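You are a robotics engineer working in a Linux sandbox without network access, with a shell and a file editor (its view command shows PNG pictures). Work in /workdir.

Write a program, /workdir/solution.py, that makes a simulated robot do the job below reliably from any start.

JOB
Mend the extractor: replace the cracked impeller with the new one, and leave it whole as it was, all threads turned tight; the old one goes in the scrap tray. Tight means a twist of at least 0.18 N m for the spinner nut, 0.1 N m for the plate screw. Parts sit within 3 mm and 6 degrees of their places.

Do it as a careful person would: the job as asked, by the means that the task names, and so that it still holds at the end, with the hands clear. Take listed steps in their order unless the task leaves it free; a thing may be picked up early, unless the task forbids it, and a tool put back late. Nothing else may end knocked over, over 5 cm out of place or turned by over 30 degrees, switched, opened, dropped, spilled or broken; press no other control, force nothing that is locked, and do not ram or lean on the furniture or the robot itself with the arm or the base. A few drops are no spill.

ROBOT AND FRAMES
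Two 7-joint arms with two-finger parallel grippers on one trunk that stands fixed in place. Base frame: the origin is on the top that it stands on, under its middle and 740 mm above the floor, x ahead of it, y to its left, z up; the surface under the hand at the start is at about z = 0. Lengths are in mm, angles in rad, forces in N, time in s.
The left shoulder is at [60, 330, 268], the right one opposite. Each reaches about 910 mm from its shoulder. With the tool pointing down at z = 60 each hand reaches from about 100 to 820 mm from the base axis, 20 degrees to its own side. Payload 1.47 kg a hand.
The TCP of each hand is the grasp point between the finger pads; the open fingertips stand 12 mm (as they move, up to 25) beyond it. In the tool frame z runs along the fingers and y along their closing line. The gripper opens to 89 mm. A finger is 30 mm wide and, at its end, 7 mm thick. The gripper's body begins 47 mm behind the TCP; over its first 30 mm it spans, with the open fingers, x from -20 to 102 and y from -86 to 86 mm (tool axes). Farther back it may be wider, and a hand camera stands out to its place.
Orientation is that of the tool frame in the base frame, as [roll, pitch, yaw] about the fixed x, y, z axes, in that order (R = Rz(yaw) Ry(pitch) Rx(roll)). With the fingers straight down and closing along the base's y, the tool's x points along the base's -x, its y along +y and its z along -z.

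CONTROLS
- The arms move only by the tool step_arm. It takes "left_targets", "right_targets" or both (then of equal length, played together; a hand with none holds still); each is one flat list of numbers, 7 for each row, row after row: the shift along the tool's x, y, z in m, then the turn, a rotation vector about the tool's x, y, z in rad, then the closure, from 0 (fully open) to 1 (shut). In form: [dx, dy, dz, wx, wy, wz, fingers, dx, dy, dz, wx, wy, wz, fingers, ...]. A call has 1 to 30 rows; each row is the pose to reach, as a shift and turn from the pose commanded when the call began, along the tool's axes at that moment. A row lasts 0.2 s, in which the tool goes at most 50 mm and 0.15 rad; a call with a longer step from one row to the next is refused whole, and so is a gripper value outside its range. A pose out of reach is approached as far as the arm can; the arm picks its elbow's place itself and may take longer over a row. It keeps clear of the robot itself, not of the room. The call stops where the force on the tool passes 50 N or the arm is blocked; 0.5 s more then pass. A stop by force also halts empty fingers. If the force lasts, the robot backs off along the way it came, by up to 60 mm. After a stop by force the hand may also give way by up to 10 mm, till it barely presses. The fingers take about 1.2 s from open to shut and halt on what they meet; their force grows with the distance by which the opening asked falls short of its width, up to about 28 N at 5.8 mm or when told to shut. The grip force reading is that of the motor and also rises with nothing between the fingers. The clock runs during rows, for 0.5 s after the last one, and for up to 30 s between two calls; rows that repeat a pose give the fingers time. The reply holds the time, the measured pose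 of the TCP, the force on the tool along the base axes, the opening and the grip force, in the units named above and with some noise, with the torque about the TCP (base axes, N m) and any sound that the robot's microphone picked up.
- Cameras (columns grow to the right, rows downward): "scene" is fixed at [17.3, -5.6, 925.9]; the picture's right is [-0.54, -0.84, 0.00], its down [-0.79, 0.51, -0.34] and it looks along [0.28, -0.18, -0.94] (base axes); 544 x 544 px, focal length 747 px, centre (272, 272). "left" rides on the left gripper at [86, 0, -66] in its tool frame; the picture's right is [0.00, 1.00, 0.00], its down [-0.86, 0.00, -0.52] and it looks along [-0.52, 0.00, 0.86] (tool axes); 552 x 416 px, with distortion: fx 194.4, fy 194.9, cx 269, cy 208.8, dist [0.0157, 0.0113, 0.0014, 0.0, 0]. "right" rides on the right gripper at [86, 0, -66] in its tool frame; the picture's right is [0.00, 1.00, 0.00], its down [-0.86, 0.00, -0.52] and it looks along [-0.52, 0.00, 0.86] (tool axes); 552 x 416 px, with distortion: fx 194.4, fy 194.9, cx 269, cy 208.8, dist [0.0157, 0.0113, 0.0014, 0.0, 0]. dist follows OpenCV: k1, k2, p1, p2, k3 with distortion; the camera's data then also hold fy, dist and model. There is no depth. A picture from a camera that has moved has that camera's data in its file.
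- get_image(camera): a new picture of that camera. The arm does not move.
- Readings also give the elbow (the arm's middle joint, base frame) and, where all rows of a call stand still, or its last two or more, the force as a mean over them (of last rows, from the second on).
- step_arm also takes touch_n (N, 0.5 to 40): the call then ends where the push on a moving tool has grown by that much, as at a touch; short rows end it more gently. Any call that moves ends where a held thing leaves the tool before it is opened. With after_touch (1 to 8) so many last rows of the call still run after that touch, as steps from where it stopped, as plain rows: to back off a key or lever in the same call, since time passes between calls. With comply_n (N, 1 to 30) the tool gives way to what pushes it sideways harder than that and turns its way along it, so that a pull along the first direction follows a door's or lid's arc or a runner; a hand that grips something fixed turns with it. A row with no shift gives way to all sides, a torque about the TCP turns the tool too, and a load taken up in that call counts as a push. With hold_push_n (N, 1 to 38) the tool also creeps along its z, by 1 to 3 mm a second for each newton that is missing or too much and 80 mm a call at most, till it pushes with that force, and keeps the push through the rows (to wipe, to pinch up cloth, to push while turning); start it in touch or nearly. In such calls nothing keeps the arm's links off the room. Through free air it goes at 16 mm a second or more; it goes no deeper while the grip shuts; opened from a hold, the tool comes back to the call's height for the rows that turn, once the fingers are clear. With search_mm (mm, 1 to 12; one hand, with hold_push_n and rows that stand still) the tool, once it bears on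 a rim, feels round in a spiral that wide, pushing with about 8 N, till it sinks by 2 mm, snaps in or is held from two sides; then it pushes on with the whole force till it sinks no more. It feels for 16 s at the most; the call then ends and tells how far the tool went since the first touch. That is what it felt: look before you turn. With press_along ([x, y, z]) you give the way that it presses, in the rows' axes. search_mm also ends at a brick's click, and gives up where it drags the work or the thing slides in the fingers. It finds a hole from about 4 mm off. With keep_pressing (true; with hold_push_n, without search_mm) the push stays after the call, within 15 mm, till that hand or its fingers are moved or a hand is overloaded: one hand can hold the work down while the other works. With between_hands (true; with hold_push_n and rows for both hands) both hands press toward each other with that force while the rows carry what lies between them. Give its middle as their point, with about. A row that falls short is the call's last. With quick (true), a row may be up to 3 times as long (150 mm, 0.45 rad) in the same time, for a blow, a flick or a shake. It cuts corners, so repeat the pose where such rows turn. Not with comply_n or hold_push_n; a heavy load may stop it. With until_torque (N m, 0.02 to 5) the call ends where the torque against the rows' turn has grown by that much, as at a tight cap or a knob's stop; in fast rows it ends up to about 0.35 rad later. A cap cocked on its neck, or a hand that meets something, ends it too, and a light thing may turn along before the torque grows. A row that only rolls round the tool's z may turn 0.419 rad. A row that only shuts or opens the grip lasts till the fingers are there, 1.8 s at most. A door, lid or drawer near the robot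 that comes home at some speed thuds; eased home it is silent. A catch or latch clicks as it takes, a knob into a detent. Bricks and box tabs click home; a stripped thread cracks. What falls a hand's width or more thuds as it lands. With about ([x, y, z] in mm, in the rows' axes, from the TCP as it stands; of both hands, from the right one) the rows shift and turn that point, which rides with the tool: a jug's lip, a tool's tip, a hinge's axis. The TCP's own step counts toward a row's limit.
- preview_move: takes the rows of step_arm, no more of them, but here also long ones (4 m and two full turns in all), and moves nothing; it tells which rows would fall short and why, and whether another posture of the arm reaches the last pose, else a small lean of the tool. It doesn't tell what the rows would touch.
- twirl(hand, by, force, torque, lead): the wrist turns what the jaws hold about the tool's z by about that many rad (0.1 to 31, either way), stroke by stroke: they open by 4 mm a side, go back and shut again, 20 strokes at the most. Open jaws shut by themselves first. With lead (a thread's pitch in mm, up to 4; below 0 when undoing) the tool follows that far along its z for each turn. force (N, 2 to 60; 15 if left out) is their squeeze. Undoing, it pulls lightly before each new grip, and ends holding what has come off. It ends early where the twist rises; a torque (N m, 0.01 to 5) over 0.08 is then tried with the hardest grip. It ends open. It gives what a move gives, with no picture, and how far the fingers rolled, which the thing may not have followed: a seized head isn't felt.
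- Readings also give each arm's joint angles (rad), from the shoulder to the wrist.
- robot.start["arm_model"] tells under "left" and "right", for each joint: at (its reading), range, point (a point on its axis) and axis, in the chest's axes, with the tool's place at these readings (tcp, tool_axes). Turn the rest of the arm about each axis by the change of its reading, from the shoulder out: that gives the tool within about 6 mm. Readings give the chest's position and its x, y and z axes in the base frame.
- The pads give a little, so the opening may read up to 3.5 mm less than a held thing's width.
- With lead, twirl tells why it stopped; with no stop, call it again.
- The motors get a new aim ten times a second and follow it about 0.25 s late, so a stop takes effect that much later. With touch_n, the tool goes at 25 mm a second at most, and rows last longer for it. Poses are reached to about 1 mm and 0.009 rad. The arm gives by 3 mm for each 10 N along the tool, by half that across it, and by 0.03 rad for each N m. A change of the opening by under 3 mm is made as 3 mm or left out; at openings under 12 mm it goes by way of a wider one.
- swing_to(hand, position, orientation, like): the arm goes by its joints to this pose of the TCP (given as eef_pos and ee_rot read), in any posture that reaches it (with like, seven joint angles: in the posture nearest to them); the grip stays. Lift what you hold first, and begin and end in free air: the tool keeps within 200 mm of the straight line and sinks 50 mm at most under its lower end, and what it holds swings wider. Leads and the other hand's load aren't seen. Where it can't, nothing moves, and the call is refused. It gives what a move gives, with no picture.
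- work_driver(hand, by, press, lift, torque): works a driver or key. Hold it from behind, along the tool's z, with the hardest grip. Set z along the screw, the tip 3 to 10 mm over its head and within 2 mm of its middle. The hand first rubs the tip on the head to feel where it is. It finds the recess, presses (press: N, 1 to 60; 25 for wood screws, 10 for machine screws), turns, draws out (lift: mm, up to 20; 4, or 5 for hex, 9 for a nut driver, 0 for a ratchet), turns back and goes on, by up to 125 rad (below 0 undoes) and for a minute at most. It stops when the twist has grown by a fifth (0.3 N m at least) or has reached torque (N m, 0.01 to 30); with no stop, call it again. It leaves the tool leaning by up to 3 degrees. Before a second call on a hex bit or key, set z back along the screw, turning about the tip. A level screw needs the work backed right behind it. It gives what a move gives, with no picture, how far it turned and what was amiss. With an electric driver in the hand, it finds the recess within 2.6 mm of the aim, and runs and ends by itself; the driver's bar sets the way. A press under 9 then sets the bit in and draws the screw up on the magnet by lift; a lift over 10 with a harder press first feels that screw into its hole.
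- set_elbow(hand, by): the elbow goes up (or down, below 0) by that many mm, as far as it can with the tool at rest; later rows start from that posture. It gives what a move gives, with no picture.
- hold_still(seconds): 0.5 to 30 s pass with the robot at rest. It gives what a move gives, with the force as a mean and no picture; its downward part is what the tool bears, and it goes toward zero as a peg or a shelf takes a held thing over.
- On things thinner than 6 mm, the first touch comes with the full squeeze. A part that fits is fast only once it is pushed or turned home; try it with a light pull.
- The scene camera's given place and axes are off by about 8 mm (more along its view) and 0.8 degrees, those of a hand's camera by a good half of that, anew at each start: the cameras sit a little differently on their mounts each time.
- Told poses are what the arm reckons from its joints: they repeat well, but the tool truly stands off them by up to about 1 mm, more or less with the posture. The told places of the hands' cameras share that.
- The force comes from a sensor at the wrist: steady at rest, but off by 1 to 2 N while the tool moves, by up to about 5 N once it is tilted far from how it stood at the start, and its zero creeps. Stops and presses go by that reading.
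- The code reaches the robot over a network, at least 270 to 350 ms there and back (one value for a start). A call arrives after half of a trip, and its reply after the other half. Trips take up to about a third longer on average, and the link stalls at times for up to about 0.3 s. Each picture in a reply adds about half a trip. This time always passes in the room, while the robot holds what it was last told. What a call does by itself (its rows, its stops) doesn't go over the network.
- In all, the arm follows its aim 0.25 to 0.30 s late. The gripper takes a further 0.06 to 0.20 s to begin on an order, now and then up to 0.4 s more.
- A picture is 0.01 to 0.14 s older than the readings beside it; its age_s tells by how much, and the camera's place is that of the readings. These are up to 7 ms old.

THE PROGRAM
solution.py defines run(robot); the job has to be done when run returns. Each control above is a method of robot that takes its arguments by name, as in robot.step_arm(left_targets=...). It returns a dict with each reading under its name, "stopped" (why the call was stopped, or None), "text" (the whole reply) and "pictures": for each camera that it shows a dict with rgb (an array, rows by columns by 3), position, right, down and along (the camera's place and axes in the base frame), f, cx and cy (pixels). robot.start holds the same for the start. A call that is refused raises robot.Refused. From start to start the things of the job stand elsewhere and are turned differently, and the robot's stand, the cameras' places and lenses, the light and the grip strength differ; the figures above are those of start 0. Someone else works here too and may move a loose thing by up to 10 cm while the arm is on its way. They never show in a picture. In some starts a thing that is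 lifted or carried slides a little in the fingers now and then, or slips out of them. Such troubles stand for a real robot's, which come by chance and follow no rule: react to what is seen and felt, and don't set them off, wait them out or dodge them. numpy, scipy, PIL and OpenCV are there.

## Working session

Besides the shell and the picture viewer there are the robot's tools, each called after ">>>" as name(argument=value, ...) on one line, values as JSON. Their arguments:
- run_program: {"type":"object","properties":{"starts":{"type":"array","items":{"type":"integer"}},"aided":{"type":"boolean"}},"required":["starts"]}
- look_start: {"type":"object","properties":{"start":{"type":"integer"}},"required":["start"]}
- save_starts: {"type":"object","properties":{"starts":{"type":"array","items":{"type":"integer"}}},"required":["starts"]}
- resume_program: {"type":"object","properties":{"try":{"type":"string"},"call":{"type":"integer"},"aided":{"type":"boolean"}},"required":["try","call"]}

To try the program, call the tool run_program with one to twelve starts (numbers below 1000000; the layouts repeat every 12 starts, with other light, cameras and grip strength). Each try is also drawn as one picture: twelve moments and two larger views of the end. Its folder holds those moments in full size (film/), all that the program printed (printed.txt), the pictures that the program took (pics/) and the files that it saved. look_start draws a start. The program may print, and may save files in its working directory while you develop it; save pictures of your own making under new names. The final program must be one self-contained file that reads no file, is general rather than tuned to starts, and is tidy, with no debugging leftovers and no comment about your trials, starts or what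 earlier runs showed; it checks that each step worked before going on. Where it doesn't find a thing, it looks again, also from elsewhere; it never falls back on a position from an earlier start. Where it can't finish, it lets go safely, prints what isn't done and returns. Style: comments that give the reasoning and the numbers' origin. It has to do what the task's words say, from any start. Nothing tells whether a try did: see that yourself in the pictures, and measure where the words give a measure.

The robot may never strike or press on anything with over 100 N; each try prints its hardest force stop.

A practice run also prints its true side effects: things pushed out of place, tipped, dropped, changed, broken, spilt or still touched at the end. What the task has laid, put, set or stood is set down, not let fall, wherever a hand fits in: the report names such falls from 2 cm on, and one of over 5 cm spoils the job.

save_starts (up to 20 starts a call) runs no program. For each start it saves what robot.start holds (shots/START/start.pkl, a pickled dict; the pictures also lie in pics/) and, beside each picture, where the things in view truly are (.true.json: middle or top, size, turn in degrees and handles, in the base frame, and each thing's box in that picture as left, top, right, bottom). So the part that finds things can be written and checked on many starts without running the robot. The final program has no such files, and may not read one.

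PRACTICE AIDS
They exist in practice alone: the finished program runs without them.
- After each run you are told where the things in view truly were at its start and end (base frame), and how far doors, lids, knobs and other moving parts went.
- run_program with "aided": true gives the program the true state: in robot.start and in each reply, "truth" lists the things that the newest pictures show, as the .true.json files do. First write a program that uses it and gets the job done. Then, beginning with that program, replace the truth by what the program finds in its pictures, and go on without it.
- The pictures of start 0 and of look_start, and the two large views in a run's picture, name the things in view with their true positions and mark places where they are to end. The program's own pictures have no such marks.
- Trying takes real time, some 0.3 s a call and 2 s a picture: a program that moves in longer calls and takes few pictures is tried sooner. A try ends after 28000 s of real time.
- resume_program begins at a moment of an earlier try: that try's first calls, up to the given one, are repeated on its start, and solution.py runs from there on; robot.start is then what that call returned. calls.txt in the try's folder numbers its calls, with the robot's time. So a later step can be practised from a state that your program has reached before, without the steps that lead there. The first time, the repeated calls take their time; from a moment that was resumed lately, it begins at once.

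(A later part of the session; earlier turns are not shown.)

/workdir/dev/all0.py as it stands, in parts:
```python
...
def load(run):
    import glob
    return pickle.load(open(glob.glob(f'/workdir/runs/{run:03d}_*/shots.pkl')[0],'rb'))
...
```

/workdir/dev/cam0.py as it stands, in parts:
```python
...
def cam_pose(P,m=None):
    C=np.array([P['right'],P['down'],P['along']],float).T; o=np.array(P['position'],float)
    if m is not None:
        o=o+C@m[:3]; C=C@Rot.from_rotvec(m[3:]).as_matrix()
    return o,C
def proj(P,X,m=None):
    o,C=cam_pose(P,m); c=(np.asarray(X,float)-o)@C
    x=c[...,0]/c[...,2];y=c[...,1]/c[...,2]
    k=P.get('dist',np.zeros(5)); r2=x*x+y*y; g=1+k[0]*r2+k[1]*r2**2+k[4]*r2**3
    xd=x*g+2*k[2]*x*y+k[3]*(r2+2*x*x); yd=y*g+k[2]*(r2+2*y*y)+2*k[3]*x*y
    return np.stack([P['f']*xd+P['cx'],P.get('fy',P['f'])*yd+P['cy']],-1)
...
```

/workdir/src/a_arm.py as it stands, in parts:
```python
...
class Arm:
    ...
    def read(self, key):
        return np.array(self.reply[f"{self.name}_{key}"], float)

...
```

View /workdir/v1.png

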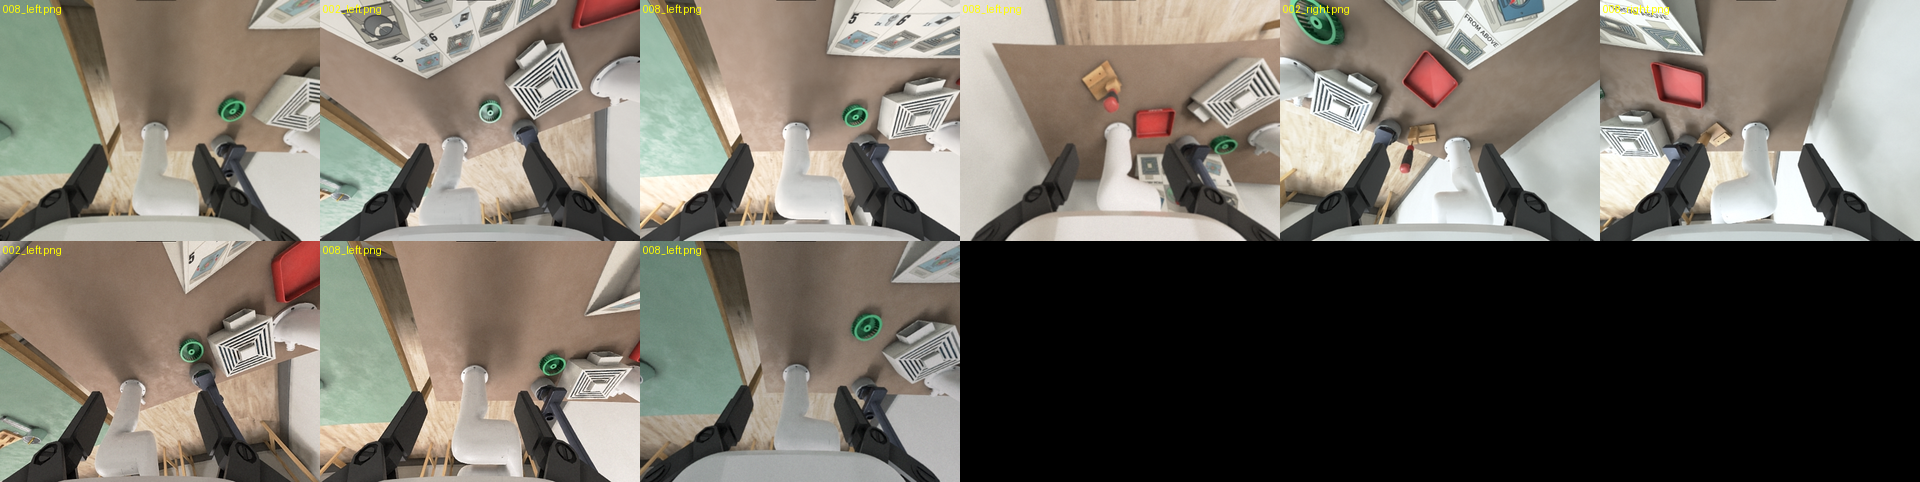

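```bash
cd /workdir; cat > dev/h.py <<'E'
import sys,glob,pickle,json,time
import numpy as np, cv2
np.set_printoptions(precision=2, suppress=True, linewidth=220)
def shots(run,start=None):
    return pickle.load(open(sorted(glob.glob(f'/workdir/runs/{run:03d}_start{start if start is not None else "*"}/shots.pkl'))[0],'rb'))
def save(fn,ims,cols):
    ims=[np.dstack([i]*3) if i.ndim==2 else i for i in ims]
    h=max(i.shape[0] for i in ims);w=max(i.shape[1] for i in ims)
    W=np.zeros((h*((len(ims)+cols-1)//cols),w*cols,3),np.uint8)
    for k,i in enumerate(ims): W[h*(k//cols):h*(k//cols)+i.shape[0],w*(k%cols):w*(k%cols)+i.shape[1]]=np.clip(i,0,255)
    cv2.imwrite(fn,W[...,::-1])
def truth(S,name):
    for P in S:
        for t in P.get('truth') or []:
            if t['name']==name and 'centre' in t: return np.r_[t['centre'],t['yaw']]
E
cat > t.py <<'E'
exec(open('dev/h.py').read())
exec(open('dev/lib0.py').read()); exec(open('dev/cam0.py').read())
ims=[]
for s in range(12,24):
    S=shots(32,s)
    print(s,[(P['cam'],np.round(P['R'].T@(np.array(P['position'])-P['p']),1),np.round(P['R'].T@np.array(P['along']),3),P['f'],P['cx'],P['cy'],P['dist']) for P in S[::3]])
    if s in(12,16,19,21):
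      for P in S:
        x,y=np.meshgrid(np.arange(700,-400,-4.),np.arange(800,-800,-4.),indexing='ij')
        X=np.stack([x,y,0*x],-1); uv=proj(P,X).astype(np.float32)
        o,C=cam_pose(P); c=(X-o)@C; uv[(c[...,2]<.3*np.linalg.norm(c,axis=-1))]=-9
        im=cv2.remap(np.ascontiguousarray(P['rgb']),uv[...,0],uv[...,1],cv2.INTER_LINEAR)
        im[::25,::5]=0; im[::5,::25]=0
        ims.append(im)
save('v1.png',ims,4)
E
python t.py
```

```text
12 [('left', array([ 85.7,   1. , -66.8]), array([-0.52,  0.  ,  0.85]), 194.4, 269.0, 208.8, array([0.02, 0.01, 0.  , 0.  , 0.  ])), ('right', array([ 85.1,  -0.4, -63.8]), array([-0.52,  0.  ,  0.85]), 194.4, 269.0, 208.8, array([0.02, 0.01, 0.  , 0.  , 0.  ]))]
13 [('left', array([ 87.2,  -0.5, -66.6]), array([-0.52, -0.  ,  0.86]), 194.4, 269.0, 208.8, array([0.02, 0.01, 0.  , 0.  , 0.  ])), ('right', array([ 86.4,   0.4, -66.9]), array([-0.52, -0.  ,  0.86]), 194.4, 269.0, 208.8, array([0.02, 0.01, 0.  , 0.  , 0.  ]))]
14 [('left', array([ 87. ,  -0.8, -66.6]), array([-0.52, -0.  ,  0.86]), 194.4, 269.0, 208.8, array([0.02, 0.01, 0.  , 0.  , 0.  ])), ('right', array([ 86.7,   0.3, -67.1]), array([-0.52, -0.  ,  0.85]), 194.4, 269.0, 208.8, array([0.02, 0.01, 0.  , 0.  , 0.  ]))]
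15 [('left', array([ 87.3,   1.1, -66.6]), array([-0.52, -0.  ,  0.86]), 194.4, 269.0, 208.8, array([0.02, 0.01, 0.  , 0.  , 0.  ])), ('right', array([ 86.8,  -0. , -66.9]), array([-0.52,  0.  ,  0.86]), 194.4, 269.0, 208.8, array([0.02, 0.01, 0.  , 0.  , 0.  ]))]
16 [('left', array([ 86.2,   1.3, -66.7]), array([-0.52, -0.  ,  0.86]), 194.4, 269.0, 208.8, array([0.02, 0.01, 0.  , 0.  , 0.  ])), ('right', array([ 86.3,  -0.9, -67.1]), array([-0.52,  0.  ,  0.86]), 194.4, 269.0, 208.8, array([0.02, 0.01, 0.  , 0.  , 0.  ]))]
17 [('left', array([ 87.5,   0.5, -66.7]), array([-0.52, -0.  ,  0.86]), 194.4, 269.0, 208.8, array([0.02, 0.01, 0.  , 0.  , 0.  ])), ('right', array([ 86.6,  -0.1, -67. ]), array([-0.52, -0.  ,  0.86]), 194.4, 269.0, 208.8, array([0.02, 0.01, 0.  , 0.  , 0.  ]))]
18 [('left', array([ 85.8,   0.3, -66.7]), array([-0.52, -0.  ,  0.86]), 194.4, 269.0, 208.8, array([0.02, 0.01, 0.  , 0.  , 0.  ])), ('right', array([ 87.9,  -0.3, -66.6]), array([-0.52,  0.  ,  0.86]), 194.4, 269.0, 208.8, array([0.02, 0.01, 0.  , 0.  , 0.  ]))]
19 [('right', array([ 86.9,   1.3, -67.1]), array([-0.52, -0.  ,  0.86]), 194.4, 269.0, 208.8, array([0.02, 0.01, 0.  , 0.  , 0.  ])), ('left', array([ 87.8,  -0.9, -65.9]), array([-0.52,  0.  ,  0.85]), 194.4, 269.0, 208.8, array([0.02, 0.01, 0.  , 0.  , 0.  ]))]
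20 [('left', array([ 86.2,   0.4, -66.6]), array([-0.52, -0.  ,  0.85]), 194.4, 269.0, 208.8, array([0.02, 0.01, 0.  , 0.  , 0.  ])), ('right', array([ 86.3,  -1. , -65.5]), array([-0.52,  0.  ,  0.86]), 194.4, 269.0, 208.8, array([0.02, 0.01, 0.  , 0.  , 0.  ]))]
21 [('right', array([ 86.3,  -0.4, -67.1]), array([-0.52,  0.  ,  0.86]), 194.4, 269.0, 208.8, array([0.02, 0.01, 0.  , 0.  , 0.  ])), ('left', array([ 87. ,   1.1, -66.4]), array([-0.52,  0.  ,  0.86]), 194.4, 269.0, 208.8, array([0.02, 0.01, 0.  , 0.  , 0.  ]))]
22 [('left', array([ 86.9,   1.1, -67.1]), array([-0.52, -0.  ,  0.86]), 194.4, 269.0, 208.8, array([0.02, 0.01, 0.  , 0.  , 0.  ])), ('right', array([ 86.6,  -0.4, -67.3]), array([-0.52, -0.  ,  0.86]), 194.4, 269.0, 208.8, array([0.02, 0.01, 0.  , 0.  , 0.  ]))]
23 [('left', array([ 87.4,  -0.1, -66.9]), array([-0.52, -0.  ,  0.85]), 194.4, 269.0, 208.8, array([0.02, 0.01, 0.  , 0.  , 0.  ])), ('right', array([ 86.5,   0. , -67. ]), array([-0.52, -0.  ,  0.85]), 194.4, 269.0, 208.8, array([0.02, 0.01, 0.  , 0.  , 0.  ]))]
```

View /workdir/v1.png

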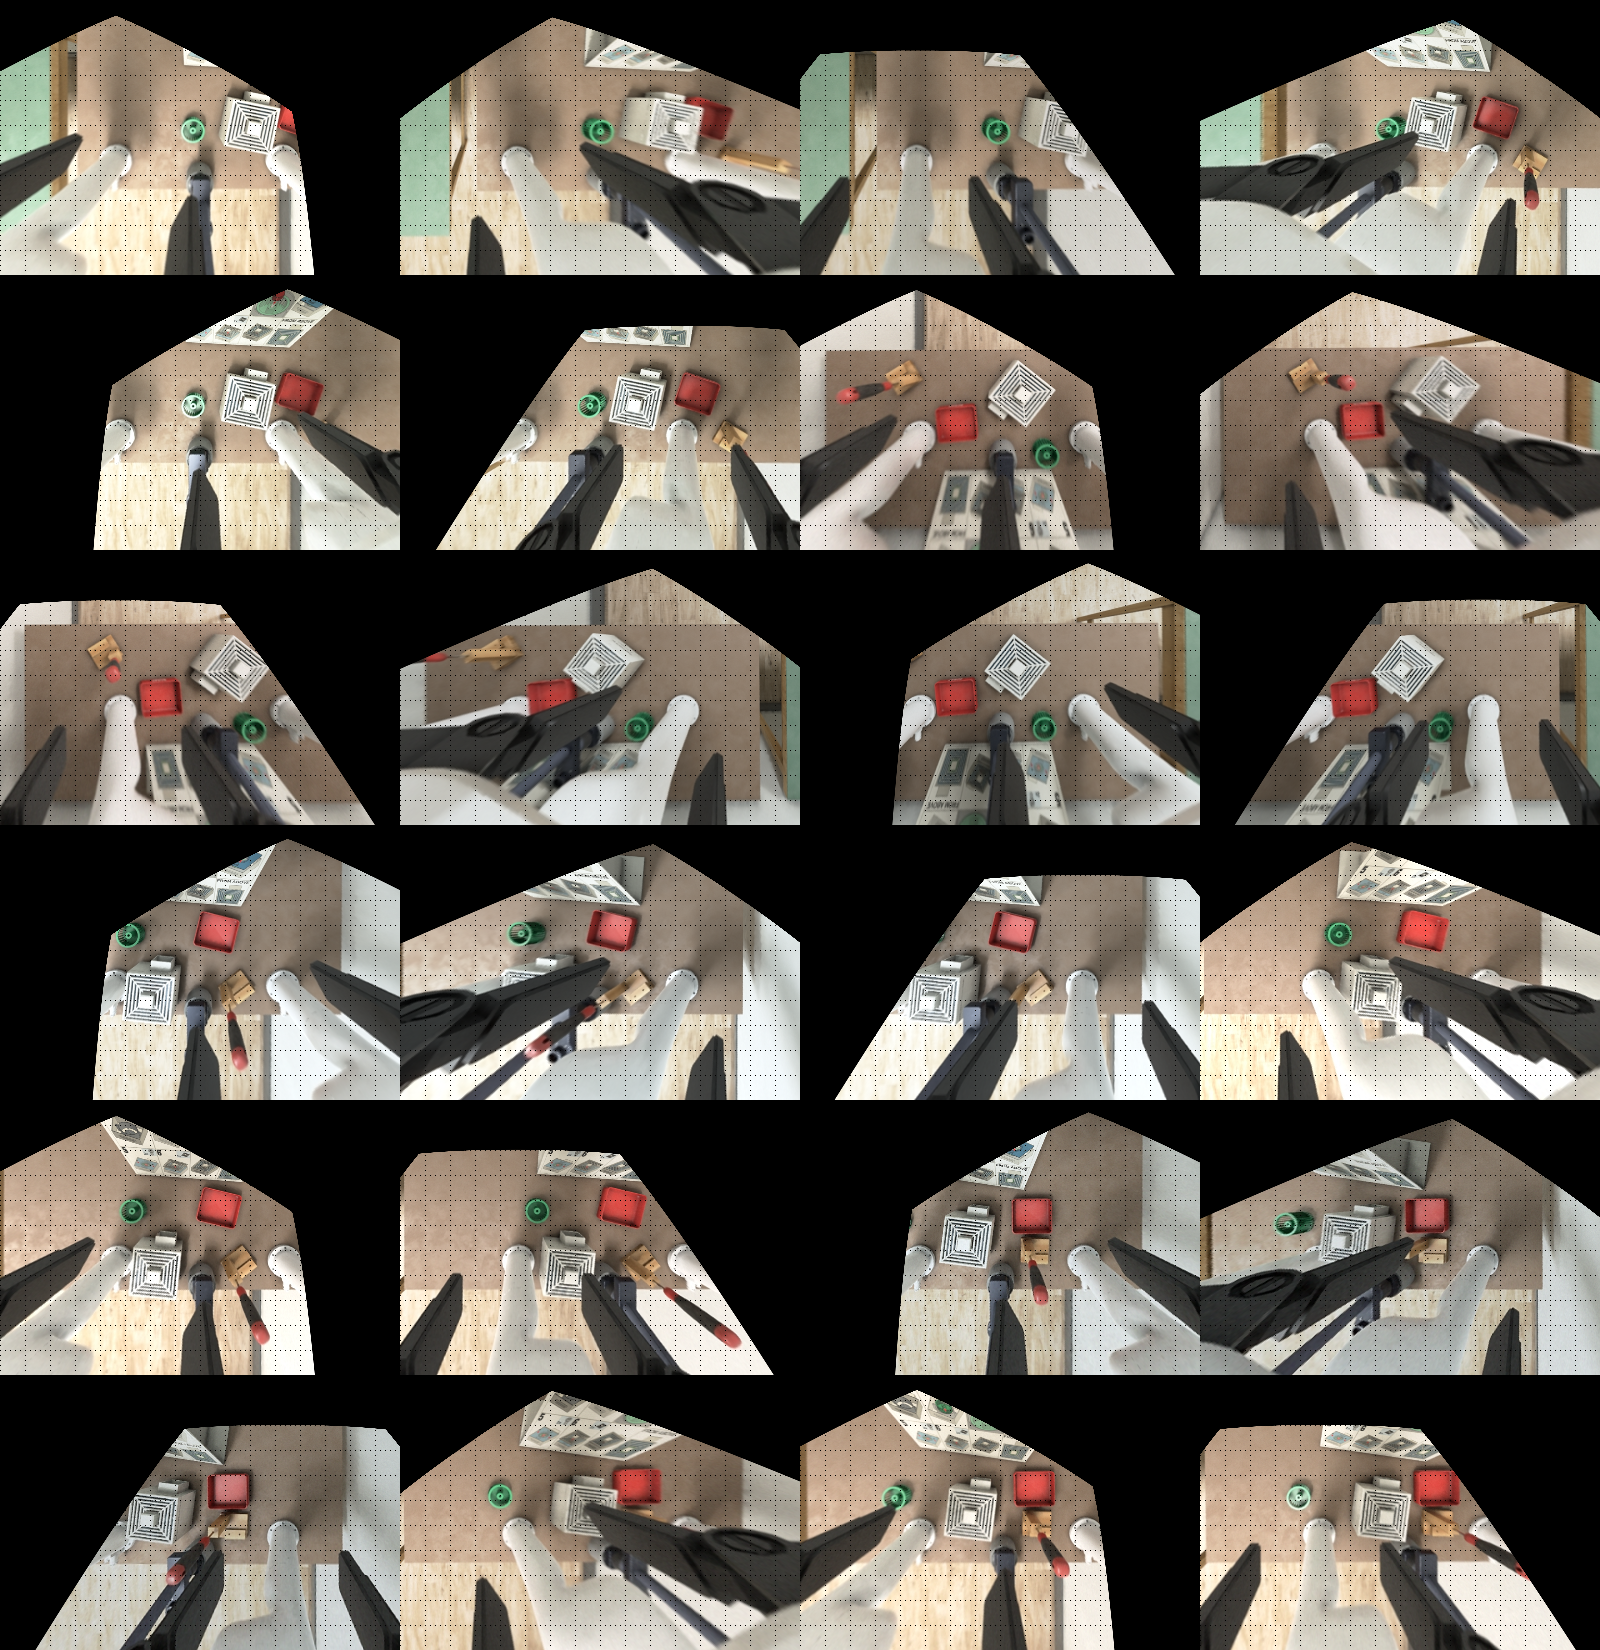

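```bash
cd /workdir; cat > t.py <<'E'
exec(open('dev/h.py').read())
ims=[]
for r in (9,15,16,18,21,22,26,27,29):
    S=shots(r); print(r,[(i,P['cam'][0],int(P['p'][2]) if 'p' in P else 0,int(P.get('w',0))) for i,P in enumerate(S)])
E
python t.py
```

```text
9 [(0, 'r', 103, 60), (1, 'r', 132, 88), (2, 'r', 129, 88), (3, 'r', 130, 88), (4, 'r', 129, 88), (5, 'r', 89, 88), (6, 'r', 249, 88), (7, 'r', 250, 88), (8, 'r', 199, 88)]
15 [(0, 'r', 233, 29), (1, 'r', 234, 29), (2, 'r', 235, 29), (3, 'r', 235, 29), (4, 'r', 236, 29), (5, 'r', 237, 29), (6, 'r', 237, 29), (7, 'r', 238, 29), (8, 'r', 246, 29)]
16 [(0, 'r', 254, 29), (1, 's', 0, 0), (2, 'r', 235, 29), (3, 'r', 229, 29), (4, 'r', 231, 29), (5, 'r', 233, 29), (6, 'r', 235, 29), (7, 'r', 251, 29)]
18 [(0, 'r', 265, 29), (1, 'r', 240, 29), (2, 'r', 182, 29), (3, 'r', 270, 60), (4, 'l', 199, 88), (5, 'l', 90, 88), (6, 'l', 97, 82), (7, 'l', 127, 82), (8, 'l', 129, 82), (9, 'r', 130, 88), (10, 'r', 124, 88), (11, 'r', 119, 88)]
21 [(0, 's', 0, 0), (1, 'r', 75, 27), (2, 'r', 75, 27), (3, 'r', 77, 27), (4, 'r', 79, 27), (5, 'r', 100, 27), (6, 'r', 129, 27), (7, 'r', 107, 44), (8, 'r', 110, 88), (9, 'r', 109, 88), (10, 'r', 109, 88), (11, 's', 0, 0)]
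22 [(0, 'l', 40, 82), (1, 'l', 20, 82), (2, 'l', 80, 88), (3, 'r', 50, 35), (4, 'r', 60, 23), (5, 'r', 115, 23), (6, 'r', 112, 35), (7, 'r', 110, 35), (8, 'r', 110, 35), (9, 'r', 110, 35), (10, 'r', 113, 23), (11, 'r', 113, 23), (12, 'r', 91, 23), (13, 'r', 45, 23), (14, 'r', 45, 23)]
26 [(0, 'l', 120, 88), (1, 'l', 130, 88), (2, 'l', 109, 88), (3, 'l', 90, 88), (4, 'l', 119, 88), (5, 'l', 106, 82), (6, 'l', 84, 82), (7, 'l', 73, 82), (8, 'l', 85, 82), (9, 'l', 82, 82), (10, 'l', 85, 82), (11, 'l', 81, 82), (12, 'l', 84, 82), (13, 'l', 81, 82), (14, 'l', 84, 82), (15, 'l', 82, 82)]
27 [(0, 'l', 84, 82), (1, 'l', 72, 82), (2, 'l', 84, 82), (3, 'l', 72, 82), (4, 'l', 131, 88), (5, 'r', 283, 29), (6, 'r', 260, 29)]
29 [(0, 'r', 125, 42), (1, 'r', 102, 42), (2, 'r', 102, 42), (3, 'r', 102, 42), (4, 'r', 105, 42), (5, 'r', 104, 42), (6, 'r', 102, 42), (7, 'r', 102, 42), (8, 'r', 102, 42), (9, 'r', 102, 42), (10, 'r', 101, 42), (11, 'r', 101, 42)]
```

```bash
cd /workdir; cat > t.py <<'E'
exec(open('dev/h.py').read())
L=[(9,0),(9,2),(9,5),(16,0),(16,3),(18,3),(18,7),(18,9),(21,6),(21,8),(22,2),(22,5),(22,7),(22,11),(26,1),(26,5),(26,2),(29,0),(27,4),(21,7)]
ims=[cv2.resize(np.ascontiguousarray(shots(r)[i]['rgb'][:370,30:520]),None,fx=1,fy=1) for r,i in L]
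save('v1.png',ims,4)
E
python t.py
```

```text
(no output)
```

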